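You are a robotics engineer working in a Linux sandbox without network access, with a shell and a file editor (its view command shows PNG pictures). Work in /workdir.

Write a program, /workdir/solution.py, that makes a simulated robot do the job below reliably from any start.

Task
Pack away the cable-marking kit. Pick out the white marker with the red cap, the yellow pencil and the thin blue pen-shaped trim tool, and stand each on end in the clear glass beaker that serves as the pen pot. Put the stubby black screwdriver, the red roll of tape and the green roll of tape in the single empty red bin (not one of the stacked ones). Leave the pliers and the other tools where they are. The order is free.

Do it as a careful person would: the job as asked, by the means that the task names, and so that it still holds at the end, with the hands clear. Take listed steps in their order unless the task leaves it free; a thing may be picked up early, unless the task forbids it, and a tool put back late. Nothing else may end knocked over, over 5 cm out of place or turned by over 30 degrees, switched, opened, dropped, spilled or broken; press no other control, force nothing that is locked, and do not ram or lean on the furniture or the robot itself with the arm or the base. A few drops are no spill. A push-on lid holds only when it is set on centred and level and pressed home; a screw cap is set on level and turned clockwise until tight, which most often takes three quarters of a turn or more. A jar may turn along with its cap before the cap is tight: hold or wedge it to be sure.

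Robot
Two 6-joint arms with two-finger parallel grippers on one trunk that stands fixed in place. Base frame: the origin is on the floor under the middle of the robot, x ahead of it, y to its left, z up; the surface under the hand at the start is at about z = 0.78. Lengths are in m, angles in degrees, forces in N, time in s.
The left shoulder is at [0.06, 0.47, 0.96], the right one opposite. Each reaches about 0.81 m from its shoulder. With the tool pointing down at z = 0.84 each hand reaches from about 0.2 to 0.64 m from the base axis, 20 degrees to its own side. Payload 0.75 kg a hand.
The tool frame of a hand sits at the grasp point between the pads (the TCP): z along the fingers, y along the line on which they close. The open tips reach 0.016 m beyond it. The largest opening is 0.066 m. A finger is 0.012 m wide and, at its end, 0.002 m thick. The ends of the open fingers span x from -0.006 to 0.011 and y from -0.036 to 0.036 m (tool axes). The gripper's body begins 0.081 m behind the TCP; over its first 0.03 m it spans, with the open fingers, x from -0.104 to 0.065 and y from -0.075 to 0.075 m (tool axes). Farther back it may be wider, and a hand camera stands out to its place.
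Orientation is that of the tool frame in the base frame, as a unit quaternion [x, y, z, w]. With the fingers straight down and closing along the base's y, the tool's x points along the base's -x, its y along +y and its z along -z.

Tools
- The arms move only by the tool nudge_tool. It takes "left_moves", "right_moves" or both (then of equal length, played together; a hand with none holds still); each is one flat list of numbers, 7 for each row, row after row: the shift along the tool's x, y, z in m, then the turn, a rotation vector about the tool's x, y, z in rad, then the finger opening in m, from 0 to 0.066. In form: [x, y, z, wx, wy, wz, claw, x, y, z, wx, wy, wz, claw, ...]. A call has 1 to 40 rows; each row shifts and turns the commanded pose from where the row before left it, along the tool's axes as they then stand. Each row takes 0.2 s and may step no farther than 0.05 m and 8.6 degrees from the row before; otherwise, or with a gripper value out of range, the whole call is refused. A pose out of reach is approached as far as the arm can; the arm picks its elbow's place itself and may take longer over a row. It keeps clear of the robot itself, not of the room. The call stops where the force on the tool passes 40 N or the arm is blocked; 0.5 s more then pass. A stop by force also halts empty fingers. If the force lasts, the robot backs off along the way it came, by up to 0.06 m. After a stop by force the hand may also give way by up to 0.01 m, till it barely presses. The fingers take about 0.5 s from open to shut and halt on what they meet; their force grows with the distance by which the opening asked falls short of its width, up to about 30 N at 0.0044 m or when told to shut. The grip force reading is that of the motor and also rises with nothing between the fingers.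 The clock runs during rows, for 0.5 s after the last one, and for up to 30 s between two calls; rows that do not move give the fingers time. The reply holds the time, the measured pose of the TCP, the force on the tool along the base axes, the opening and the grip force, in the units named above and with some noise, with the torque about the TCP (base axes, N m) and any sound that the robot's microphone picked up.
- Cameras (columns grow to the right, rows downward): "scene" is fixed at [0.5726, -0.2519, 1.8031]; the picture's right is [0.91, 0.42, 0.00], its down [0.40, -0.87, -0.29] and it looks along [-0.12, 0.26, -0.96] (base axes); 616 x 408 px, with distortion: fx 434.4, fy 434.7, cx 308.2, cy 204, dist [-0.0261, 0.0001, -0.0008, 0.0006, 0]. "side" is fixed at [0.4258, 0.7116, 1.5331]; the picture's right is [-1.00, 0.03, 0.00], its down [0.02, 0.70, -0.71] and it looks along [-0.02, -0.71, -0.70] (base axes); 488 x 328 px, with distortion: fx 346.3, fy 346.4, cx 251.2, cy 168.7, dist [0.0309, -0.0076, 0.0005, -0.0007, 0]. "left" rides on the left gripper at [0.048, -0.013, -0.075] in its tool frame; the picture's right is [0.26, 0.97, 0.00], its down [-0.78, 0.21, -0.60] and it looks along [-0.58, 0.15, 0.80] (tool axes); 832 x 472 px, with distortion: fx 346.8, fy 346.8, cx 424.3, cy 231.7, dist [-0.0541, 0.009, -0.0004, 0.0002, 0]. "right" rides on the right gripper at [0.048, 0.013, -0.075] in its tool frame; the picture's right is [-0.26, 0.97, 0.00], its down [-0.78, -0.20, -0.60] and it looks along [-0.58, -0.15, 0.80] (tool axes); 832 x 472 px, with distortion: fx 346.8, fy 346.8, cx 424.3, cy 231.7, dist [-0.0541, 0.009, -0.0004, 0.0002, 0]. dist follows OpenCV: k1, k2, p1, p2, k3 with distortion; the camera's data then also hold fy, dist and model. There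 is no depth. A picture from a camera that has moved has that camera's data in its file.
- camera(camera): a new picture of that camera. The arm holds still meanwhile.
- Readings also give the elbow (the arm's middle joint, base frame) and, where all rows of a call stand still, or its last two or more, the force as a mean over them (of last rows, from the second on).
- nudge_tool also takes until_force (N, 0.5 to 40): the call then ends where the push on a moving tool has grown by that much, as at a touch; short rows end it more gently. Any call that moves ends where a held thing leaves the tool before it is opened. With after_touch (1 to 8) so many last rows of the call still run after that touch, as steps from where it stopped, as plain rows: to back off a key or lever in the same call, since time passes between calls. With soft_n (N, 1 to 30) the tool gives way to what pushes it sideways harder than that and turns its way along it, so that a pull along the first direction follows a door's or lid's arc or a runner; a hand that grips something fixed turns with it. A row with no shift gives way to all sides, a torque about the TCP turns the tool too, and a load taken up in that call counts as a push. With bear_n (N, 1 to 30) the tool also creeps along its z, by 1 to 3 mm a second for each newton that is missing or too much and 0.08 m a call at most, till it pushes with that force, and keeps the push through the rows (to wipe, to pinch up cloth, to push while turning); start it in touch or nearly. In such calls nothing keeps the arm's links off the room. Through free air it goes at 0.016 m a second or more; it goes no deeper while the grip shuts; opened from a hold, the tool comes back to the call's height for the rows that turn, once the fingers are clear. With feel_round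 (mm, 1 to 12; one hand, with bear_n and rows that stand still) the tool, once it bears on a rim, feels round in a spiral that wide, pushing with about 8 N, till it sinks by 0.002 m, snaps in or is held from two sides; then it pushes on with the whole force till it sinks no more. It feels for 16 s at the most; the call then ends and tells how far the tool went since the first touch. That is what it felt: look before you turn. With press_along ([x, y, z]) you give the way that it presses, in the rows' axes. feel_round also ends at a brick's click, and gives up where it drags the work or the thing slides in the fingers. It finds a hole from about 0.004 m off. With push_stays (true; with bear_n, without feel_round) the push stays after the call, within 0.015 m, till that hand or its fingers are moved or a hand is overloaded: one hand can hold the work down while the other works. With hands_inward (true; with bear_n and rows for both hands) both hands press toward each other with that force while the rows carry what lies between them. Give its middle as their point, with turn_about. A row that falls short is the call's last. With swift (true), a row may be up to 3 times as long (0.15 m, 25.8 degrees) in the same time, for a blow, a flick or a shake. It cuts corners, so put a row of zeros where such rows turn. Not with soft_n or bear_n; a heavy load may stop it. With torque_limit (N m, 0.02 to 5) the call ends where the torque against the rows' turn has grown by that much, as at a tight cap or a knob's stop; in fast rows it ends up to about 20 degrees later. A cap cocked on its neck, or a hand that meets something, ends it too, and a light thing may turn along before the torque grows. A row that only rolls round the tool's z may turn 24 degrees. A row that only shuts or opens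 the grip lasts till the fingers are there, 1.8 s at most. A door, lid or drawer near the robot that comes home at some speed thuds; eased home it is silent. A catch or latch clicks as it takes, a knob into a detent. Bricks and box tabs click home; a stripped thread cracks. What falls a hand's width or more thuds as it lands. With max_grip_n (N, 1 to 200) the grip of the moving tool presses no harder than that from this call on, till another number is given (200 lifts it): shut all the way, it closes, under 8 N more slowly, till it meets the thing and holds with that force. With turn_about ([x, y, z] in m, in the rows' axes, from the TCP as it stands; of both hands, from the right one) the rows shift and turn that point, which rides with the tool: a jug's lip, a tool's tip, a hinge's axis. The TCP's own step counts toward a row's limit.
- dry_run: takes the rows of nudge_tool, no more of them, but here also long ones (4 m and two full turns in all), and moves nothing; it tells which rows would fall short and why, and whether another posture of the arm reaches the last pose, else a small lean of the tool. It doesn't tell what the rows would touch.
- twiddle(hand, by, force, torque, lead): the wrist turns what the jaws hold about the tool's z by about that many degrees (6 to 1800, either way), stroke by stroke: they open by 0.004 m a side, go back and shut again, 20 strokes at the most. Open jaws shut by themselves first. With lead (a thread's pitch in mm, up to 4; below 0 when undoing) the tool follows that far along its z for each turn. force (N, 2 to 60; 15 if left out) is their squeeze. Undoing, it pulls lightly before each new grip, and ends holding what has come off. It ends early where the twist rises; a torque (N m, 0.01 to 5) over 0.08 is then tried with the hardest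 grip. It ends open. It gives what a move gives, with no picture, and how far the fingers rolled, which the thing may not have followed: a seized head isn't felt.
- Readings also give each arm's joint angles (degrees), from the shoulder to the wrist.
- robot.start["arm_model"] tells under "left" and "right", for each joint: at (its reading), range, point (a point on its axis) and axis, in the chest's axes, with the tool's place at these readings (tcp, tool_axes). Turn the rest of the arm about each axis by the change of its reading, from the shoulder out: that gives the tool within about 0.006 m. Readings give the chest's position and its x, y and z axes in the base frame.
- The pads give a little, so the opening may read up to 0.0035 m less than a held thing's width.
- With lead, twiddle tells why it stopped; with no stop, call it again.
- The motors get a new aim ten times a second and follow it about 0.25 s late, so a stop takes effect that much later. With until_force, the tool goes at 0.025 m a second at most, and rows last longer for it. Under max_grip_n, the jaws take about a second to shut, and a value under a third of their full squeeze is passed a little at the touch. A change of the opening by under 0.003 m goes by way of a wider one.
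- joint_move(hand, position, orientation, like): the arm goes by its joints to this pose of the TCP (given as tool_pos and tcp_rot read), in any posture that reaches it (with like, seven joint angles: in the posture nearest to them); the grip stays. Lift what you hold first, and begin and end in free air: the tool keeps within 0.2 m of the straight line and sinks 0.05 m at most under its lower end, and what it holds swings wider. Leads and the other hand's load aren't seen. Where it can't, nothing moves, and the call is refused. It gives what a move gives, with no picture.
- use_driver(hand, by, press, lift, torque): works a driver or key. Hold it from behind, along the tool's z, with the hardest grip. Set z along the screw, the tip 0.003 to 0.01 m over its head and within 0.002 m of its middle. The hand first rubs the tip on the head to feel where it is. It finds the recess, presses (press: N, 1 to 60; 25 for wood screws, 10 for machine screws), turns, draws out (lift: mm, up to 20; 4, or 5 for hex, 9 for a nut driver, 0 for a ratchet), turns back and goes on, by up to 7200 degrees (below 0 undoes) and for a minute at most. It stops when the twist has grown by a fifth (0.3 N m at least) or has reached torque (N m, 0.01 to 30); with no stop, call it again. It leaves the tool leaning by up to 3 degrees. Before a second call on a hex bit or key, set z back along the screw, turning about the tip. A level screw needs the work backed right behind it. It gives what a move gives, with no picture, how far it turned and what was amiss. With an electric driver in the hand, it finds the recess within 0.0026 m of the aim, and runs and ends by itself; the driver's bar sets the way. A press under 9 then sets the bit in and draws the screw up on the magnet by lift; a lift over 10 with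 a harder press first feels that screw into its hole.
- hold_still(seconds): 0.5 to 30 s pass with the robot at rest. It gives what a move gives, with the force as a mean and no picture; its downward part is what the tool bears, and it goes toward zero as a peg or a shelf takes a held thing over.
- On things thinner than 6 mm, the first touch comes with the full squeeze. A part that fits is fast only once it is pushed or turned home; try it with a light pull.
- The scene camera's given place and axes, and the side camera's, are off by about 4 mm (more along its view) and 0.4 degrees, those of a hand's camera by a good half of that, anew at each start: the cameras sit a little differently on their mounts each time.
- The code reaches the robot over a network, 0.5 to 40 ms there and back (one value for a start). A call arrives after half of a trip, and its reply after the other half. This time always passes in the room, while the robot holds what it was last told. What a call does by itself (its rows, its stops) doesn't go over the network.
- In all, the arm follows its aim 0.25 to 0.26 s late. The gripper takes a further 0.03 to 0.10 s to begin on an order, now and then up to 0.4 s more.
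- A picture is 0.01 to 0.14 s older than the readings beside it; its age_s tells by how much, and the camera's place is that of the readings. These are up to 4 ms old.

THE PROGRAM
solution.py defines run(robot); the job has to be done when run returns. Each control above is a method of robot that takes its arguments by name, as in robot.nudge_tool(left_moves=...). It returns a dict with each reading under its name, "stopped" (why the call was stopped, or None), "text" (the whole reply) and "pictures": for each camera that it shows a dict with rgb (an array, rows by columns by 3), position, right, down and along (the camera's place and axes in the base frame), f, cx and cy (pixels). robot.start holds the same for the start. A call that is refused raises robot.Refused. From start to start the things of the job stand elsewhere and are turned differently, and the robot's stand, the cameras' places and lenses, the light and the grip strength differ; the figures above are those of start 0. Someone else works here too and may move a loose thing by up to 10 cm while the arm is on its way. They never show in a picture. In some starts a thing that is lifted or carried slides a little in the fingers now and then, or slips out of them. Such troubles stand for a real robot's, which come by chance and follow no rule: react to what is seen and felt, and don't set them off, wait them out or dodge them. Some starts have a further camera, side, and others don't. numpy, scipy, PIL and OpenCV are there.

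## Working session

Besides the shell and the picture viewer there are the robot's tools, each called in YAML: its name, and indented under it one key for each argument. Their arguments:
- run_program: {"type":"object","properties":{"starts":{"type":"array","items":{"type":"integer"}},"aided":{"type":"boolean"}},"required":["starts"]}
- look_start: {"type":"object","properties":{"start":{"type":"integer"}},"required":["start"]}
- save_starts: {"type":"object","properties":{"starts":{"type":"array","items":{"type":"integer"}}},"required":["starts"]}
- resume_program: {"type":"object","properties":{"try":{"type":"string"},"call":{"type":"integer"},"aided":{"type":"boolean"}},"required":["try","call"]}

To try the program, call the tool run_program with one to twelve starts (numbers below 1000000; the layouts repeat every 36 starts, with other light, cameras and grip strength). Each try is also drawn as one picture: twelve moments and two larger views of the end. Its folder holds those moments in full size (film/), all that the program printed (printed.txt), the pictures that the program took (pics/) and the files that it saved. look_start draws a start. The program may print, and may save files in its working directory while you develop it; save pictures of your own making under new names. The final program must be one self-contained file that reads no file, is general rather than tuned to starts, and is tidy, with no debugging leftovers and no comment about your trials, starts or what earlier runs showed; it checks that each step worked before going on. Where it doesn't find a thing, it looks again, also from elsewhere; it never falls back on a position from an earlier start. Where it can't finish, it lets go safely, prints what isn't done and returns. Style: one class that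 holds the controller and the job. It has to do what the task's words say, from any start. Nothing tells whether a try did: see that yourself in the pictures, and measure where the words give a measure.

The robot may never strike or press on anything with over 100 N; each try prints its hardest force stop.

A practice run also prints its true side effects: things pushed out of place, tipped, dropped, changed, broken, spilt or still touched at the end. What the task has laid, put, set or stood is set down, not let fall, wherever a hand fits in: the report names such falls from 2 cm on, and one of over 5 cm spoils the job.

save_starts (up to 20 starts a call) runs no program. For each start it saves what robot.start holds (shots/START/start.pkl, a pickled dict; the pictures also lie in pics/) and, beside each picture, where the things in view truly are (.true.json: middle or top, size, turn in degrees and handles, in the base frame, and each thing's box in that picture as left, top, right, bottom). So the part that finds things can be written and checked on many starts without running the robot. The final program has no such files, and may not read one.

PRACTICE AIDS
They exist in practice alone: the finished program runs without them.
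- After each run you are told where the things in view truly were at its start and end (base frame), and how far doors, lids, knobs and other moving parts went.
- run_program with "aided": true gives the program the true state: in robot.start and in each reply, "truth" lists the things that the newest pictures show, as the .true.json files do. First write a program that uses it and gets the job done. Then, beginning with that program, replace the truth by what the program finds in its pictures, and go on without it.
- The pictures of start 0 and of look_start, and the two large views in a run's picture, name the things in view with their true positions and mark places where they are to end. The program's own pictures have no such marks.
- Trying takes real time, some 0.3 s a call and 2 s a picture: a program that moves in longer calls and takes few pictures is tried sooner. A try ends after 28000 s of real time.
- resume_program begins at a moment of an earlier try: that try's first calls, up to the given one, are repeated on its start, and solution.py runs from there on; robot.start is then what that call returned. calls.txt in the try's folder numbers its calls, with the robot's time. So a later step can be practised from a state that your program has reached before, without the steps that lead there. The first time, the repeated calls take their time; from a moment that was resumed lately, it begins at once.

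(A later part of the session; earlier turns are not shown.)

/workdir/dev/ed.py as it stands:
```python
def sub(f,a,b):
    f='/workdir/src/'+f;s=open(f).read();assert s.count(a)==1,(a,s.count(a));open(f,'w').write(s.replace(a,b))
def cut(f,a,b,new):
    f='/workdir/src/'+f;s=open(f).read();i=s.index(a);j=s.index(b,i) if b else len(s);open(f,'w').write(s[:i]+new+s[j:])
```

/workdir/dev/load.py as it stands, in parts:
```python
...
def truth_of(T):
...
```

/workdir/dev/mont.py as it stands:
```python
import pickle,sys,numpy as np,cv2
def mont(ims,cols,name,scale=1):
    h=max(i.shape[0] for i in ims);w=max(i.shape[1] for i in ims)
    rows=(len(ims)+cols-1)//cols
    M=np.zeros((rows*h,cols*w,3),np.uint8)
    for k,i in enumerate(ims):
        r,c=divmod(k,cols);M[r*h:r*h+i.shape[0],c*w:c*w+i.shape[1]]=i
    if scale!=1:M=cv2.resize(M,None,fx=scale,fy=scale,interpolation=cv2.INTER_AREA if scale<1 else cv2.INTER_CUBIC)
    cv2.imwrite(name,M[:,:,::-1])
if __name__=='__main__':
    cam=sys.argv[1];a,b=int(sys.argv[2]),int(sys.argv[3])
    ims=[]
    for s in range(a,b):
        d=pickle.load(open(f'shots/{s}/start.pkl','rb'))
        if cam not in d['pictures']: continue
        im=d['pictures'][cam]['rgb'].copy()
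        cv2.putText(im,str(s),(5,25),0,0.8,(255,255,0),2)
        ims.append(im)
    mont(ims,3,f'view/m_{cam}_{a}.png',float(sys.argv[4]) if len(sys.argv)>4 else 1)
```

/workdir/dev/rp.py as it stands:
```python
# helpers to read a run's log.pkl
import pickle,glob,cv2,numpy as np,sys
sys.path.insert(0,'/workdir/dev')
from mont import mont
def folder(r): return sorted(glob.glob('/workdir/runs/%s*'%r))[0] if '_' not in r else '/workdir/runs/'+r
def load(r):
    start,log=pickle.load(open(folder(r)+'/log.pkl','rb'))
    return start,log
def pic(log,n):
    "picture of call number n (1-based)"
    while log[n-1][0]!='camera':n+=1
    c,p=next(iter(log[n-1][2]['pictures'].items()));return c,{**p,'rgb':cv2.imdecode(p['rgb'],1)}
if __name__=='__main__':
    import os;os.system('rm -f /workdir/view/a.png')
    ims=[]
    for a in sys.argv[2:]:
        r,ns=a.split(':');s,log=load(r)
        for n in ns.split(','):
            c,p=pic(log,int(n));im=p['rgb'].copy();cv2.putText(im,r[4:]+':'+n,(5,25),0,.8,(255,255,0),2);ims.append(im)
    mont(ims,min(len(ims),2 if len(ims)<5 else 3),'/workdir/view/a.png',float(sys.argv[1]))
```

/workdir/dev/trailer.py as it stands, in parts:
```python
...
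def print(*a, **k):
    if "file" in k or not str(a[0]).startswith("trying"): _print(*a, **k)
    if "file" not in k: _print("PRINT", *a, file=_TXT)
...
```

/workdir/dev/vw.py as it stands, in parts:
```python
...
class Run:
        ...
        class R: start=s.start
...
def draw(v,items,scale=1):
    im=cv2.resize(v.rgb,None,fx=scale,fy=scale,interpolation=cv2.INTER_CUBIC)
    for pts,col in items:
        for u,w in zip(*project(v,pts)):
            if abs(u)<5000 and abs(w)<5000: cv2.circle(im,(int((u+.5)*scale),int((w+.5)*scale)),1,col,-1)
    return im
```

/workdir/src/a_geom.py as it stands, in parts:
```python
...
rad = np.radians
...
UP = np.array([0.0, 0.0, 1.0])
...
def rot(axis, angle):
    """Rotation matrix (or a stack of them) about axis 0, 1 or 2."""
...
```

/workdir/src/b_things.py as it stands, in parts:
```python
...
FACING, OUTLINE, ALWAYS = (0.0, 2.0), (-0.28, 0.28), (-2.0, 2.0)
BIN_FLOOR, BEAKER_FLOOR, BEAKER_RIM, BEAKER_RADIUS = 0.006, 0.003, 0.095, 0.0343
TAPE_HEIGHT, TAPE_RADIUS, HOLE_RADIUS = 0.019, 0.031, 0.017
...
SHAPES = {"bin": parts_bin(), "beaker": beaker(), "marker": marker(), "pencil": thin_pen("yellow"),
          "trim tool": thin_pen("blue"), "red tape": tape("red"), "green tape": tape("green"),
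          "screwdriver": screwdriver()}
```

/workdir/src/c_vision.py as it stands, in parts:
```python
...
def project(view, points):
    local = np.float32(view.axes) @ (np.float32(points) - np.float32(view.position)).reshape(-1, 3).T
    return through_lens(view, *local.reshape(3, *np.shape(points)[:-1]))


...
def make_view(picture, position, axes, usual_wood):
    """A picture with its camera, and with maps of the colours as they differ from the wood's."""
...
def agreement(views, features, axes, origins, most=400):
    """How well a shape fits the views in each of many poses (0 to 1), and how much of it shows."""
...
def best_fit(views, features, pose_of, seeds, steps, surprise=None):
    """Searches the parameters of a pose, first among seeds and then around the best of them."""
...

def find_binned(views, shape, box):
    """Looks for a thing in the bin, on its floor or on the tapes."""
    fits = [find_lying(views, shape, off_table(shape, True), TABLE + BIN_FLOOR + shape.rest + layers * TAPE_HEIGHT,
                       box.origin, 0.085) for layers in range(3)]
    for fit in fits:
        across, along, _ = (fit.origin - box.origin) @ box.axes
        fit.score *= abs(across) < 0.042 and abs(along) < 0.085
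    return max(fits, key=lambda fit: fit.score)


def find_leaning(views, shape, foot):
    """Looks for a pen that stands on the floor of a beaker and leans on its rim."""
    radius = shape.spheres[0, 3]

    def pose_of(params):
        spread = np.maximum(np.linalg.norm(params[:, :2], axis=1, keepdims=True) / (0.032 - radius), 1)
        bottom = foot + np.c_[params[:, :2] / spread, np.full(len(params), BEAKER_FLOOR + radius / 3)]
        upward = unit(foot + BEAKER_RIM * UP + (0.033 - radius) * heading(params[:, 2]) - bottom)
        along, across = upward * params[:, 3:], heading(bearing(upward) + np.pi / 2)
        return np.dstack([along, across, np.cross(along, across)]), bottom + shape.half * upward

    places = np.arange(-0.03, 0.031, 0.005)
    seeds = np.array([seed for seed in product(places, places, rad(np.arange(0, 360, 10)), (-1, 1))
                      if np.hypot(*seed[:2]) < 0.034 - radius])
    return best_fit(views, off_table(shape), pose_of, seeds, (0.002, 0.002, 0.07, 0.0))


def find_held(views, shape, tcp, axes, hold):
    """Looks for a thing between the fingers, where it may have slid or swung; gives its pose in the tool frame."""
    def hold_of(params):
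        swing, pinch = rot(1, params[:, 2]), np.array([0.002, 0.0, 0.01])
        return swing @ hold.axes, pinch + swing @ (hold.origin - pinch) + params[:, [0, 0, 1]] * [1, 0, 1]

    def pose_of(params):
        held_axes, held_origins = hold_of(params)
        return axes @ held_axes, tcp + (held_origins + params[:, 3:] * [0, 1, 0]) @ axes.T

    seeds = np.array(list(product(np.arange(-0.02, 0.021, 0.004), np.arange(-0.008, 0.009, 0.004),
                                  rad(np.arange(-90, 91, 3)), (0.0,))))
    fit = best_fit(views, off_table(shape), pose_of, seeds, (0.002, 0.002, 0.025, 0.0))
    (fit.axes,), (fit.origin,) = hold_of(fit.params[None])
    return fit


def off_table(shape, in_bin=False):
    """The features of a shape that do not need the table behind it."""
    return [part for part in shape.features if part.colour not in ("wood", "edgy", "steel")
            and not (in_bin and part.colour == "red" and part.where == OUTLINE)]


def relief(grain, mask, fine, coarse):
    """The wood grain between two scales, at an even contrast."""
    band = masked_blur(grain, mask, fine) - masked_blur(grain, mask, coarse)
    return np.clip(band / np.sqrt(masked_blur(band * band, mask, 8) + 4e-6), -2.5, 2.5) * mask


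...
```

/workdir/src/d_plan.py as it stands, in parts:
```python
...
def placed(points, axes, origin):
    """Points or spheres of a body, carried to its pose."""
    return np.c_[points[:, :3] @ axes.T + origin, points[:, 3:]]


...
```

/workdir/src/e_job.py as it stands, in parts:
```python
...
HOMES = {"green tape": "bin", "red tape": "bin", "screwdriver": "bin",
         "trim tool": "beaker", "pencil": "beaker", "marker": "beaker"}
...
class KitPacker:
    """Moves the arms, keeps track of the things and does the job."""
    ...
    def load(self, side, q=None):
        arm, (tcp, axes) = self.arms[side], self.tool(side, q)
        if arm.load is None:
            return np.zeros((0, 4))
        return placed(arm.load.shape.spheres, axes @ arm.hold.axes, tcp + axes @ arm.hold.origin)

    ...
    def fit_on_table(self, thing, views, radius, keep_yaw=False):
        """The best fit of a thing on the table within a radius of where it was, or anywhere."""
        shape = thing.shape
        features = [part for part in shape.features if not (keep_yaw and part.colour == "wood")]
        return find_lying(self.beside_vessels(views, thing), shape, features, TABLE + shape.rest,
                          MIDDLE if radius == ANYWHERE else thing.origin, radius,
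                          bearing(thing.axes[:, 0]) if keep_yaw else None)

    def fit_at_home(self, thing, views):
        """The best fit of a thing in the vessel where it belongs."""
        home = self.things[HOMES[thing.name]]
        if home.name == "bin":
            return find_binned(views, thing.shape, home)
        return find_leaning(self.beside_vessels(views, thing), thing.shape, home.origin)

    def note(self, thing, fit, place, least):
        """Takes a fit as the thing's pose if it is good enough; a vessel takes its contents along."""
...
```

```bash
cd /workdir/dev && cat > holds.py <<'EOF'
# dataset of the hover looks: (run, thing, side, goal, [(picture, V)...], truth centre, frame offset)
from vw import *
import re,os
def build(pat,out):
    D=[]
    for f in sorted(glob.glob('/workdir/runs/%s/log.txt'%pat)):
        r=f.split('/')[-2];R=Run(r);ns=sorted(R.V);groups=[];last=None
        for n in ns:
            held=[(s,a) for s,a in R.V[n][5].items() if a[1]]
            if not held:last=None;continue
            s,a=held[0]
            if abs(a[0][0][1])>.42 and a[0][0][2]>1.0:continue
            if last is None or np.linalg.norm(last-a[0][0])>.003:groups.append((s,a[1],[]))
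            last=a[0][0];groups[-1][2].append(n)
        for s,name,g in groups:
            T=[t for k in range(g[-1]) if isinstance(R.log[k][2],dict) for t in R.log[k][2].get('truth',[])]
            tn={'marker':'marker pen','screwdriver':'stubby screwdriver'}.get(name,name if 'tape' not in name else 'insulating tape')
            tcp=R.V[g[0]][5][s][0][0]
            c=min([t for t in T[::-1][:40] if t['name']==tn],key=lambda t:np.linalg.norm(np.array(t['centre'])-tcp)>.09)
            home=HOMES[name];off=R.V[g[-1]][4][home][2]-truth_of(T)[home][0]
            D.append((r,name,s,g,[(R.cam(n),rp.pic(R.log,n)[1],R.V[n]) for n in g],c,off))
    pickle.dump(D,open(out,'wb'));return D
class RR: start=pickle.load(open('/workdir/shots/0/start.pkl','rb'))
def unpack(item):
    r,name,s,g,pics,c,off=item;K=KitPacker(RR);vs=[]
    for cam,p,V in pics:
        v=make_view(p,*V[:3]);v.shown=np.float32(cv2.imdecode(V[3],0));v.rgb=p['rgb'];v.cam=cam;vs.append(v)
    V=pics[0][2]
    for k,(pl,ax,o) in V[4].items():
        t=K.things[k];t.place,t.axes,t.origin=pl,ax.copy(),o.copy()
    (tcp,axes),_,h,_=V[5][s]
    return K,vs,tcp,axes,Record(axes=h[0],origin=h[1],width=h[2])
if __name__=='__main__':print(len(build(sys.argv[1],sys.argv[2])))
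EOF
python3 holds.py '010_*' /tmp/holds.pkl; cat > t1.py <<'EOF'
from holds import *
from mont import mont
ims=[];seen=set()
for it in pickle.load(open('/tmp/holds.pkl','rb')):
    key=(it[0][9:],it[1])
    if key not in [('11','marker'),('13','marker'),('20','marker'),('15','pencil'),('12','trim tool'),('16','marker')] or key in seen:continue
    seen.add(key)
    K,vs,tcp,axes,hold=unpack(it);sh=SHAPES[it[1]];v=vs[0];A,O=axes@hold.axes,tcp+axes@hold.origin
    print(key,[round(float(agreement([v],[x],A[None],O[None])[0][0])**(2/x.weight),2) for x in off_table(sh)])
    im=draw(v,[(placed(sh.points[::7],A,O),(0,255,0))],2);u,w=[int(x[0]*2) for x in project(v,O[None])]
    im=cv2.copyMakeBorder(im,600,600,600,600,0);ims.append(im[w+600-250:w+850,u+600-270:u+870])
mont(ims,3,'/workdir/view/a.png',1)
EOF
OMP_NUM_THREADS=1 python3 t1.py
```

```text
73
('11', 'marker') [0.88, 0.22, 0.99, 0.99, 0.91]
('12', 'trim tool') [0.99, 0.74, 0.99, 0.6]
('13', 'marker') [0.88, 0.34, 0.99, 0.98, 0.99]
('15', 'pencil') [0.56, 0.98, 0.6, 0.6]
('16', 'marker') [0.83, 0.71, 0.99, 1.0, 0.6]
('20', 'marker') [0.98, 0.46, 0.99, 0.99, 0.36]
```

View /workdir/view/a.png

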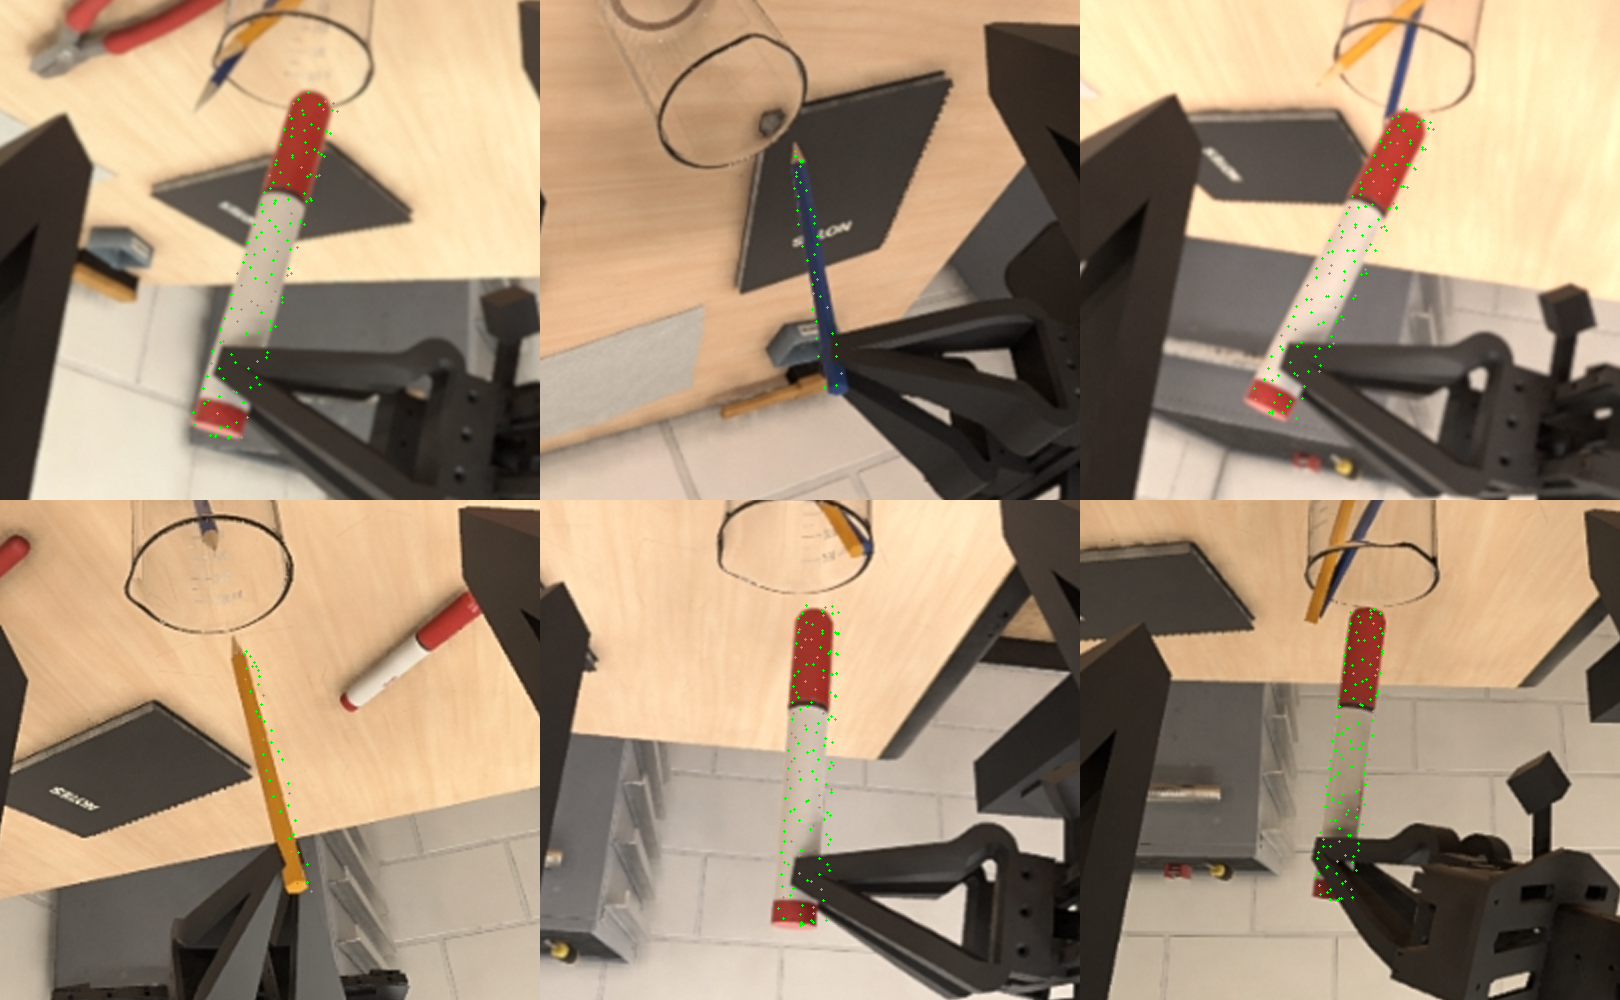

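```bash
cd /workdir/dev && python3 - <<'EOF'
from ed import *
cut('c_vision.py','def find_held','def off_table','''def find_held(views, shape, tcp, axes, hold):
    """Looks for a thing between the fingers, where it may have slid or swung; gives its pose in the tool frame."""
    def hold_of(params):
        swing, pinch = rot(1, params[:, 3]), np.array([0.002, 0.0, 0.01])
        return swing @ hold.axes, pinch + swing @ (hold.origin - pinch) + params[:, :3]

    def pose_of(params):
        held_axes, held_origins = hold_of(params)
        return axes @ held_axes, tcp + held_origins @ axes.T

    def surprise(params):
        return ((params / [0.018, 0.008, 0.01, rad(15)]) ** 2).sum(1)

    seeds = np.array(list(product(np.arange(-0.02, 0.021, 0.004), (-0.003, 0.0, 0.003),
                                  np.arange(-0.008, 0.009, 0.004), rad(np.arange(-90, 91, 3)))))
    fit = best_fit(views, off_table(shape), pose_of, seeds, (0.002, 0.001, 0.002, 0.025), surprise)
    (fit.axes,), (fit.origin,) = hold_of(fit.params[None])
    return fit


''')
sub('c_vision.py','''not in ("wood", "edgy", "steel")''','''not in ("wood", "edgy", "steel", "white")''')
EOF
cat > t5.py <<'EOF'
from holds import *
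D=pickle.load(open(sys.argv[1],'rb'));kinds=sys.argv[2]
for it in D:
    sh=SHAPES[it[1]]
    if sh.kind not in kinds:continue
    K,vs,tcp,axes,hold=unpack(it);c,off=np.array(it[5]['centre']),it[6]
    def err(h):
        A,O=axes@h.axes,tcp+axes@h.origin
        if sh.kind=='screwdriver':O=O+.026*A[:,0]
        return np.round((O-c-off)*1e3).astype(int)
    o='%s %s %s %s'%(it[0][9:],it[1][:3],''.join(v.cam[0] for v in vs),err(hold))
    for views in (vs[:1],vs):
        t0=time.time();f=find_held(views,sh,tcp,axes,hold);o+=' | %.2f %.2f %s %.0f° %s'%(f.score,f.shown,np.round(f.params[:3]*1e3).astype(int),np.degrees(f.params[3]),err(f))
    print(o)
print(time.time()-t0)
EOF
OMP_NUM_THREADS=1 python3 t5.py /tmp/holds.pkl pen
```

```text
10 tri rs [-3 -2  2] | 0.91 0.77 [ 2 -1  0] -1° [-3 -4  0] | 0.92 0.78 [2 0 0] -1° [-2 -3  0]
10 pen rs [-1  0 -8] | 0.96 0.88 [ 3 -1  0] -1° [ -2   0 -10] | 0.96 0.88 [ 3 -1  0] -1° [ -2   0 -10]
10 mar rs [-1  2 -1] | 0.95 0.99 [1 0 0] 1° [-1  0  0] | 0.93 0.93 [-1  0  0] 1° [-1  1 -2]
11 tri rs [0 0 1] | 0.97 0.75 [-1  0  0] -0° [ 0  0 -1] | 0.97 0.75 [-1  0  0] -0° [ 0  0 -1]
11 pen rs [-3  0 -8] | 0.97 0.85 [ 3 -1  0] -0° [ -3   0 -11] | 0.97 0.85 [ 3 -1  0] -0° [ -3   0 -11]
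11 mar rs [-3 -1  2] | 0.97 0.99 [2 1 0] -0° [-2  0  0] | 0.97 0.99 [2 1 0] -0° [-2  0  0]
11 mar rs [-2  1 -1] | 0.98 0.72 [ 2 -1  0] -0° [-2  1 -4] | 0.97 0.72 [3 0 0] 0° [-2  2 -4]
12 tri rs [-3 -2  1] | 0.71 0.72 [2 1 0] -0° [-4 -3  3] | 0.88 0.72 [0 2 0] 1° [-4 -2  1]
12 pen rs [-2 -2  4] | 0.94 0.91 [ 2 -1  1] -0° [-4 -3  1] | 0.78 0.97 [ 5  2 -4] -2° [0 1 0]
12 mar rs [0 0 2] | 0.99 0.97 [-1  0  0] -0° [-1  1  1] | 0.88 1.00 [-1  0  0] -0° [-1  1  1]
13 tri ls [ 0  3 -8] | 0.96 0.67 [ 4  0 -2] -0° [ -3   3 -11] | 0.94 0.66 [ 3  1 -2] 0° [ -3   3 -10]
13 pen rs [ -1   4 -15] | 0.95 0.88 [ 1  0 -2] 1° [ -1   5 -14] | 0.87 0.89 [ 0 -2 -2] 2° [  0   5 -15]
13 mar rs [-2  1 -2] | 0.98 0.94 [0 0 0] -1° [-1  1 -2] | 0.90 0.99 [0 1 2] -0° [ 0  2 -2]
14 tri rs [-1  2  0] | 0.90 0.70 [ 0 -1 -1] -2° [-1  1  0] | 0.90 0.70 [ 0 -1 -1] -2° [-2  0  0]
14 pen rs [-17  17 -10] | 0.82 0.98 [-2 -6  9] -25° [ 0 -8 -8] | 0.77 0.96 [2 0 8] -26° [  3  -4 -11]
14 mar rs [-5 -1  1] | 0.97 1.00 [0 0 1] 3° [-1 -1  0] | 0.93 1.00 [ 0 -1  2] 3° [-1 -1  0]
15 tri rs [-3  0  1] | 0.98 0.76 [ 2 -1  0] 1° [-3 -2  2] | 0.98 0.76 [ 2 -1  0] 1° [-3 -2  2]
15 pen rs [-3  1  3] | 0.88 0.94 [1 5 0] -4° [-1 -4  2] | 0.85 0.97 [0 3 1] 2° [-1  0  3]
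15 mar rs [-3  2  4] | 0.98 0.96 [0 1 1] -1° [-3  0  3] | 0.82 1.00 [0 2 2] 1° [-1  0  4]
16 tri rs [ 0  2 -2] | 0.96 0.66 [ 2 -1 -1] 3° [ 0 -1 -1] | 0.96 0.66 [ 2 -1 -1] 3° [ 0 -1 -1]
16 pen rs [1 0 1] | 0.94 0.93 [ 1 -1  1] -3° [-2 -2 -1] | 0.91 0.93 [ 1 -1  1] -3° [-2 -2 -1]
16 mar rs [-2 -5  0] | 0.96 0.97 [-1  1  2] -0° [-1 -4  1] | 0.84 1.00 [-1  3  4] 1° [ 0 -2  0]
17 tri rs [0 0 4] | 0.89 0.74 [ 7 -1 -2] -2° [-3  0 -2] | 0.89 0.73 [ 4 -2 -1] -2° [-2 -1  0]
17 pen rs [-1  0  3] | 0.91 0.85 [ 4 -2  0] -1° [-2 -2 -1] | 0.89 0.86 [ 3 -2  2] 1° [-2 -2  0]
17 mar rs [-1  1  2] | 0.98 1.00 [1 0 0] 0° [-1  1  1] | 0.94 0.99 [ 0 -1  1] 0° [-1  0  2]
18 tri rs [-3  2 -7] | 0.74 0.72 [ 2 -1  3] -0° [-2  0 -9] | 0.86 0.73 [ 2 -2  3] -1° [ -2  -2 -10]
18 pen rs [-1 -1 -2] | 0.92 0.79 [1 1 2] -2° [-1 -2 -2] | 0.92 0.81 [1 1 2] -2° [-1 -2 -2]
18 mar rs [-2  0  2] | 0.99 0.92 [0 0 0] -1° [-1 -1  2] | 0.95 0.95 [0 2 1] -0° [0 0 2]
19 tri rs [-2  0  3] | 0.77 0.77 [0 1 0] 4° [-4 -2  2] | 0.89 0.78 [0 1 2] 2° [-4 -2  1]
19 pen rs [-2  1  1] | 0.95 0.88 [0 1 1] 1° [-3  0  1] | 0.76 0.89 [ 0 -2  0] -1° [0 1 1]
19 mar rs [-1  2  1] | 0.96 0.94 [2 0 1] -0° [-1  1 -1] | 0.88 0.94 [2 0 0] -0° [-1  1 -1]
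20 tri rs [4 4 9] | 0.99 0.68 [-1  0  0] 0° [4 4 8] | 0.99 0.68 [-1  0  0] 0° [4 4 8]
20 pen rs [-1  0  3] | 0.93 0.82 [ 4 -1  2] -1° [ 1  0 -1] | 0.91 0.82 [ 3 -1  2] 1° [0 0 0]
20 mar rs [1 0 1] | 0.98 0.81 [1 0 0] 0° [1 0 0] | 0.99 0.81 [1 0 0] 0° [1 0 0]
21 tri ls [-1  1  7] | 0.94 0.76 [7 1 1] 0° [-1  2  0] | 0.95 0.76 [7 1 0] -0° [-2  2  0]
21 pen rs [-1  0  5] | 0.94 0.85 [ 5 -1  0] 0° [-2  0  0] | 0.90 0.88 [ 5 -1  1] 1° [-1  0  0]
21 mar rs [-3  1  3] | 0.98 0.97 [2 1 1] -0° [-2  0  1] | 0.90 0.98 [2 0 2] 1° [-1 -1  1]
0.2798497676849365
```

```bash
cd /workdir/dev && OMP_NUM_THREADS=1 python3 t5.py /tmp/holds.pkl tape,screwdriver
```

```text
10 gre rs [ 1 17 -1] | 0.93 0.71 [-2  1  0] -2° [ 3 18 -1] | 0.79 0.73 [ 0  0 -3] 2° [ 0 17  2]
10 red rs [ 2 18 -1] | 0.66 0.79 [ 8 -1  2] 26° [-7 16 -2] | 0.47 0.55 [-1  0 -5] -66° [ 4 19  6]
10 scr rs [ 0 21  0] | 0.90 0.35 [1 2 0] -4° [-1 19 -2] | 0.90 0.34 [-1  2  0] -0° [-1 22 -1]
11 gre ls [ 6 -5  1] | 0.86 0.58 [-2  1  0] -2° [ 7 -7  1] | 0.86 0.59 [-2  0  1] -2° [ 6 -7  1]
11 red rs [7 0 2] | 0.68 0.71 [-5  0 -1] 19° [6 4 4] | 0.38 0.72 [-26  -2   2] -90° [ 8 27  3]
11 scr rs [10 -1 -1] | 0.42 0.90 [17 -1  5] 74° [-22  -3 -31] | 0.42 0.90 [17 -1  5] 74° [-22  -3 -31]
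12 gre rs [1 2 0] | 0.95 0.64 [-1 -2  0] -2° [ 2  4 -1] | 0.90 0.62 [-2 -1 -1] -6° [1 5 0]
12 red rs [1 3 0] | 0.60 0.65 [-2 -3 -3] -47° [3 5 4] | 0.56 0.66 [-2 -3 -3] -47° [3 6 4]
12 scr rs [-3 -2  1] | 0.96 0.30 [ 0 -2  1] 1° [-2  0  0] | 0.96 0.31 [ 1 -2  1] -1° [-1  0 -1]
13 gre rs [0 0 0] | 0.98 0.63 [-1  0  0] -1° [1 0 0] | 0.98 0.63 [-1  0  0] -1° [1 0 0]
13 red rs [ 2 -1 -1] | 0.58 0.69 [-4  1 -3] -50° [6 0 3] | 0.54 0.68 [-5  1  0] -49° [8 0 0]
13 scr rs [ 1 -4 -1] | 0.96 0.32 [ 0 -1  0] -0° [ 0 -4 -1] | 0.96 0.32 [ 0 -1  0] -0° [ 0 -4 -1]
14 gre rs [ 0 13  2] | 0.97 0.71 [-3  0 -1] -1° [ 3 13  3] | 0.97 0.71 [-3  0 -1] -0° [ 3 12  3]
14 red rs [ 1 14  3] | 0.65 0.69 [-4  0 -2] -43° [ 6 13  6] | 0.64 0.68 [-3  0 -5] -50° [ 6 13  8]
14 scr rs [-1 23  0] | 0.96 0.45 [4 0 0] -0° [-1 19 -1] | 0.96 0.45 [4 0 0] -0° [-1 19 -1]
15 gre ls [-4  1  0] | 0.86 0.57 [-5 -1 -1] -2° [-5 -4  2] | 0.84 0.56 [-4  0 -2] -0° [-6 -2  3]
15 red rs [-4  0  2] | 0.66 0.69 [-4  0 -2] -39° [-3  4  5] | 0.66 0.70 [-4  0 -2] -40° [-4  4  5]
15 scr rs [1 1 1] | 0.97 0.34 [-1  0  0] 1° [2 1 2] | 0.97 0.34 [-1  0  0] 1° [2 1 2]
16 gre rs [-3  2 -1] | 0.94 0.74 [-3  0  0] -1° [-1  4 -1] | 0.94 0.74 [-3  0  1] -1° [-1  4 -1]
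16 red rs [-5  0 -2] | 0.66 0.72 [-4  1 -2] -44° [-2  4  0] | 0.61 0.52 [-2  1 -2] -69° [-3  3  0]
16 scr rs [-4 -1 -4] | 0.74 0.31 [10  0 -7] 89° [-20  16 -29] | 0.74 0.31 [10  0 -7] 89° [-20  16 -29]
17 gre ls [-4  0  0] | 0.91 0.62 [-6 -1  1] -7° [-5 -6  0] | 0.91 0.62 [-6 -1  1] -7° [-5 -6  0]
17 red rs [-3  1  0] | 0.75 0.80 [ 6  0 -2] 5° [-5 -5  1] | 0.74 0.80 [ 6  0 -2] 5° [-5 -5  1]
17 scr rs [-6 -1  0] | 0.71 0.32 [ 12   0 -10] 89° [-34   0 -21] | 0.71 0.32 [ 12   0 -10] 89° [-34   0 -21]
18 gre rs [-6 12  0] | 0.98 0.71 [-3  0  0] -0° [-4 13  0] | 0.98 0.71 [-3  0  0] -0° [-4 13  0]
18 red rs [-3 12  0] | 0.65 0.69 [-4  1 -1] -46° [ 0 15  2] | 0.64 0.69 [-4  1 -1] -46° [-1 15  3]
19 gre rs [ 0  4 -1] | 0.98 0.70 [-4 -1  0] -1° [ 3  2 -2] | 0.98 0.69 [-4 -1  0] -1° [ 3  2 -2]
19 red rs [-2  4 -1] | 0.66 0.69 [-5  0 -2] -43° [5 1 1] | 0.59 0.69 [-6  0 -1] -44° [6 1 0]
19 scr rs [-2  0 -2] | 0.75 0.31 [ 5 -4  8] 82° [ -9 -19 -41] | 0.75 0.31 [ 5 -4  8] 82° [ -9 -19 -41]
20 gre ls [0 3 0] | 0.98 0.55 [-4  0  0] 0° [-4  2 -1] | 0.98 0.55 [-4  0  0] 0° [-4  2 -1]
20 red rs [-4  1 -1] | 0.66 0.72 [-6  1 -1] -44° [3 5 0] | 0.66 0.72 [-6  1 -1] -44° [3 5 0]
20 scr rs [-2  1  1] | 0.61 0.60 [26 -3  0] -88° [-27  50  33] | 0.53 0.96 [24  7  9] 88° [-17  47 -32]
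21 gre rs [-61 -59   0] | 0.92 0.55 [-2 -1  1] -1° [-63 -58  -1] | 0.90 0.55 [-2  1 -1] -2° [-63 -60   1]
21 gre rs [-3 21 -1] | 0.92 0.57 [-2 -2  1] -2° [-5 23 -2] | 0.88 0.56 [-2 -2 -3] 1° [-5 23  2]
21 red rs [ 0 20  1] | 0.68 0.69 [-4  0 -2] -41° [ 4 20  3] | 0.45 0.54 [-2  0 -4] -60° [ 3 20  5]
21 scr rs [-2 26  0] | 0.66 0.30 [ 9 -6 10] 78° [ -7  45 -39] | 0.62 0.30 [-2  4 -2] -8° [ 2 26  4]
0.3034524917602539
```

```bash
cd /workdir/dev && cat > homes.py <<'EOF'
from vw import *
import re
def build(pat,out):
    D=[]
    for f in sorted(glob.glob('/workdir/runs/%s/log.txt'%pat)):
        r=f.split('/')[-2];R=Run(r);ns=sorted(R.V)
        for m in re.finditer(r'CONFIRM t=\d+ n=(\d+) (.*)',open(f).read()):
            g=[n for n in ns if n>int(m.group(1))][:2]
            T=[t for k in range(g[-1]) if isinstance(R.log[k][2],dict) for t in R.log[k][2].get('truth',[])]
            D.append((r,m.group(2),g,[(R.cam(n),rp.pic(R.log,n)[1],R.V[n]) for n in g],T[-60:]))
    pickle.dump(D,open(out,'wb'));return D
class RR: start=pickle.load(open('/workdir/shots/0/start.pkl','rb'))
def unpack(item):
    r,name,g,pics,T=item;K=KitPacker(RR);vs=[]
    for cam,p,V in pics:
        v=make_view(p,*V[:3]);v.shown=np.float32(cv2.imdecode(V[3],0));v.rgb=p['rgb'];v.cam=cam;vs.append(v)
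    for k,(pl,ax,o) in pics[0][2][4].items():
        t=K.things[k];t.place,t.axes,t.origin=pl,ax.copy(),o.copy()
    return K,vs
if __name__=='__main__':print(len(build(sys.argv[1],sys.argv[2])))
EOF
python3 homes.py '010_*' /tmp/homes.pkl; cat > t6.py <<'EOF'
from homes import *
D=pickle.load(open(sys.argv[1],'rb'));out='';last=None
for it in D:
    if HOMES[it[1]]!=sys.argv[2]:continue
    K,vs=unpack(it);ves=K.things[sys.argv[2]]
    f=K.fit_on_table(ves,vs,.012,False);K.note(ves,f,'table',.5)
    if it[0]!=last:out+='\n'+it[0][9:];last=it[0]
    out+=' | V%.2f'%f.score
    for n in [it[1]]+[n for n in HOMES if n!=it[1] and HOMES[n]==ves.name]:
        t=K.things[n];f=K.fit_at_home(t,vs);out+=(' %s%.2f' if t.place==ves.name else ' (%s%.2f)')%(n[0],f.score)
        if t.place==ves.name:K.note(t,f,ves.name,.5)
print(out)
EOF
export OMP_NUM_THREADS=1; python3 t6.py /tmp/homes.pkl beaker > /tmp/o1 & python3 t6.py /tmp/homes.pkl bin; wait; cat /tmp/o1
```

```text
71

10 | V0.93 g0.73 (r0.00) (s0.54) | V0.92 r0.00 g0.59 (s0.65) | V0.90 s0.91 g0.44 r0.00
11 | V0.87 g0.70 (r0.68) (s0.43) | V0.89 r0.78 g0.70 (s0.48) | V0.89 s0.83 g0.67 r0.75
12 | V0.92 g0.81 (r0.00) (s0.58) | V0.93 r0.92 g0.20 (s0.46) | V0.93 s0.95 g0.20 r0.85
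13 | V0.91 g0.78 (r0.00) (s0.60) | V0.91 r0.00 g0.76 (s0.63) | V0.92 s0.84 g0.58 r0.00
14 | V0.86 g0.78 (r0.66) (s0.64) | V0.87 r0.90 g0.26 (s0.51) | V0.89 s0.93 g0.20 r0.80
15 | V0.89 g0.73 (r0.71) (s0.65) | V0.91 r0.87 g0.77 (s0.67) | V0.92 s0.91 g0.61 r0.84
16 | V0.89 g0.73 (r0.00) (s0.65) | V0.88 r0.00 g0.69 (s0.63) | V0.90 s0.84 g0.34 r0.75
17 | V0.90 g0.69 (r0.72) (s0.62) | V0.89 r0.84 g0.70 (s0.63) | V0.90 s0.85 g0.57 r0.83
18 | V0.88 g0.86 (r0.72) (s0.58) | V0.87 r0.83 g0.80 (s0.56)
19 | V0.89 g0.76 (r0.00) (s0.62) | V0.90 r0.88 g0.71 (s0.63) | V0.91 s0.90 g0.65 r0.00
20 | V0.90 g0.80 (r0.68) (s0.68) | V0.91 r0.86 g0.75 (s0.63) | V0.92 s0.91 g0.73 r0.84
21 | V0.91 g0.78 (r0.69) (s0.59) | V0.91 r0.84 g0.72 (s0.57) | V0.91 s0.89 g0.72 r0.78

10 | V0.79 t0.83 (p0.30) (m0.51) | V0.81 p0.92 t0.89 (m0.64) | V0.70 m0.93 t0.19 p0.30
11 | V0.79 t0.92 (p0.34) (m0.42) | V0.74 p0.85 t0.92 (m0.46) | V0.71 m0.76 t0.82 p0.85
12 | V0.77 t0.77 (p0.33) (m0.15) | V0.74 p0.73 t0.79 (m0.16) | V0.67 m0.86 t0.94 p0.51
13 | V0.76 t0.75 (p0.22) (m0.25) | V0.76 p0.88 t0.89 (m0.30) | V0.66 m0.97 t0.93 p0.76
14 | V0.81 t0.84 (p0.27) (m0.47) | V0.84 p0.72 t0.66 (m0.40) | V0.79 m0.84 t0.59 p0.61
15 | V0.82 t0.86 (p0.23) (m0.45) | V0.82 p0.87 t0.63 (m0.23) | V0.85 m0.70 t0.88 p0.91
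16 | V0.78 t0.64 (p0.22) (m0.20) | V0.76 p0.77 t0.63 (m0.16) | V0.69 m0.73 t0.47 p0.84
17 | V0.84 t0.89 (p0.27) (m0.36) | V0.80 p0.92 t0.91 (m0.36) | V0.69 m0.90 t0.80 p0.88
18 | V0.77 t0.92 (p0.45) (m0.16) | V0.73 p0.81 t0.94 (m0.65) | V0.71 m0.92 t0.78 p0.90
19 | V0.81 t0.66 (p0.38) (m0.18) | V0.77 p0.69 t0.94 (m0.57) | V0.77 m0.75 t0.50 p0.65
20 | V0.78 t0.95 (p0.33) (m0.25) | V0.72 p0.89 t0.88 (m0.21) | V0.68 m0.88 t0.89 p0.53
21 | V0.78 t0.92 (p0.35) (m0.30) | V0.84 p0.80 t0.92 (m0.49) | V0.34 m0.47 t0.68 p0.69
```

```bash
cd /workdir/dev && python3 - <<'EOF'
from ed import *
cut('c_vision.py','def find_binned','def find_leaning','''def find_binned(views, shape, box):
    """Looks for a thing in the bin, on its floor or on the tapes."""
    is_tape = shape.kind == "tape"
    low, high = np.array([(-0.015, -0.06), (0.015, 0.06)] if is_tape else [(-0.03, -0.072), (0.03, 0.078)])

    def pose_of(params):
        places = np.c_[np.clip(params[:, :2], low, high), BIN_FLOOR + shape.rest + np.maximum(params[:, 3], 0)]
        return rot(2, params[:, 2]), box.origin + places @ box.axes.T

    seeds = np.array(list(product(np.arange(low[0], high[0], 0.004), np.arange(low[1], high[1], 0.004),
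                                  rad(np.arange(0, 360, 360 if is_tape else 30)), np.arange(5) * TAPE_HEIGHT / 2)))
    features = [part for part in off_table(shape) if (part.colour, part.where) != ("red", OUTLINE)]
    return best_fit(views, features, pose_of, seeds, (0.002, 0.002, 0.0 if is_tape else 0.12, 0.003))


''')
cut('c_vision.py','def off_table','def relief','''def off_table(shape):
    """The features of a shape that do not need the table behind it."""
    return [part for part in shape.features if part.colour not in ("wood", "edgy", "steel", "white")]


''')
EOF
export OMP_NUM_THREADS=1; time python3 t6.py /tmp/homes.pkl bin
```

```text
10 | V0.93 g0.73 (r0.72) (s0.56) | V0.92 r0.77 g0.61 (s0.66) | V0.90 s0.91 g0.44 r0.76
11 | V0.87 g0.71 (r0.74) (s0.45) | V0.89 r0.78 g0.72 (s0.48) | V0.89 s0.84 g0.69 r0.75
12 | V0.92 g0.81 (r0.78) (s0.58) | V0.93 r0.94 g0.20 (s0.48) | V0.93 s0.96 g0.20 r0.86
13 | V0.91 g0.78 (r0.73) (s0.60) | V0.91 r0.84 g0.76 (s0.63) | V0.92 s0.84 g0.58 r0.79
14 | V0.86 g0.78 (r0.68) (s0.64) | V0.87 r0.91 g0.23 (s0.50) | V0.89 s0.94 g0.20 r0.82
15 | V0.89 g0.73 (r0.71) (s0.65) | V0.91 r0.87 g0.77 (s0.66) | V0.92 s0.91 g0.61 r0.84
16 | V0.89 g0.73 (r0.73) (s0.64) | V0.88 r0.82 g0.69 (s0.64) | V0.90 s0.84 g0.34 r0.76
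17 | V0.90 g0.69 (r0.72) (s0.64) | V0.89 r0.84 g0.70 (s0.63) | V0.90 s0.86 g0.57 r0.83
18 | V0.88 g0.86 (r0.77) (s0.57) | V0.87 r0.83 g0.80 (s0.58)
19 | V0.89 g0.76 (r0.73) (s0.62) | V0.90 r0.88 g0.71 (s0.63) | V0.91 s0.92 g0.65 r0.87
20 | V0.90 g0.80 (r0.74) (s0.68) | V0.91 r0.86 g0.75 (s0.62) | V0.92 s0.92 g0.73 r0.84
21 | V0.91 g0.78 (r0.73) (s0.60) | V0.91 r0.86 g0.72 (s0.57) | V0.91 s0.89 g0.72 r0.79
real	0m43.305s
user	0m46.087s
sys	0m1.946s
```

```bash
cd /workdir/dev && cat > t1.py <<'EOF'
from homes import *
from mont import mont
D=pickle.load(open('/tmp/homes.pkl','rb'));ims=[]
for it in D:
    if (it[0][9:],it[1][0]) not in [('12','g'),('10','r'),('17','g'),('11','r'),('16','s'),('20','g')]:continue
    K,vs=unpack(it);ves=K.things['bin']
    f=K.fit_on_table(ves,vs,.012,False);K.note(ves,f,'table',.5);items=[]
    for n,col in (('green tape',(0,255,0)),('red tape',(255,255,0)),('screwdriver',(0,255,255))):
        t=K.things[n];f=K.fit_at_home(t,vs);items.append((placed(t.shape.points[::13],f.axes,f.origin),col))
        print(it[0][9:],n,'%.2f %.2f'%(f.score,f.shown),[[round(float(agreement([v],[x],f.axes[None],f.origin[None])[0][0])**(2/x.weight),2) for x in off_table(t.shape)] for v in vs])
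    for v,sc in zip(vs,(1,4)):
        im=draw(v,items,sc);u,w=[int(x[0]*sc) for x in project(v,(ves.origin+.02*UP)[None])]
        im=cv2.copyMakeBorder(im,600,600,600,600,0);ims.append(im[w+600-180:w+780,u+600-200:u+800])
mont(ims,4,'/workdir/view/a.png',1)
EOF
OMP_NUM_THREADS=1 python3 t1.py
```

```text
10 green tape 0.61 1.00 [[0.45, 0.99, 1.0], [0.34, 0.97, 0.99]]
10 red tape 0.77 1.00 [[1.0, 0.88, 0.12], [0.97, 0.33, 0.11]]
10 screwdriver 0.66 1.00 [[0.52, 0.98, 0.9], [0.48, 0.94, 0.98]]
11 green tape 0.72 0.65 [[0.58, 0.99, 0.97], [0.51, 0.95, 0.99]]
11 red tape 0.78 1.00 [[1.0, 0.89, 0.05], [0.99, 0.33, 0.04]]
11 screwdriver 0.48 0.96 [[0.31, 0.99, 1.0], [0.16, 0.92, 0.99]]
12 green tape 0.81 1.00 [[0.96, 0.95, 1.0], [0.46, 0.98, 1.0]]
12 red tape 0.78 1.00 [[0.99, 1.0, 0.05], [0.61, 0.58, 0.41]]
12 screwdriver 0.58 1.00 [[0.29, 0.99, 1.0], [0.45, 0.84, 0.99]]
16 green tape 0.34 1.00 [[0.18, 1.0, 1.0], [0.06, 1.0, 1.0]]
16 red tape 0.76 1.00 [[0.85, 0.81, 0.11], [0.97, 0.47, 0.06]]
16 screwdriver 0.84 1.00 [[0.88, 0.91, 1.0], [0.96, 0.62, 1.0]]
17 green tape 0.69 1.00 [[0.8, 0.99, 0.98], [0.41, 0.99, 1.0]]
17 red tape 0.72 1.00 [[0.69, 0.52, 0.87], [0.79, 0.66, 0.29]]
17 screwdriver 0.64 1.00 [[0.73, 0.99, 0.98], [0.5, 0.87, 0.97]]
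20 green tape 0.80 1.00 [[0.94, 0.99, 1.0], [0.47, 0.97, 1.0]]
20 red tape 0.74 1.00 [[1.0, 1.0, 0.05], [0.67, 0.41, 0.36]]
20 screwdriver 0.68 1.00 [[0.53, 0.88, 1.0], [0.58, 0.84, 0.98]]
```

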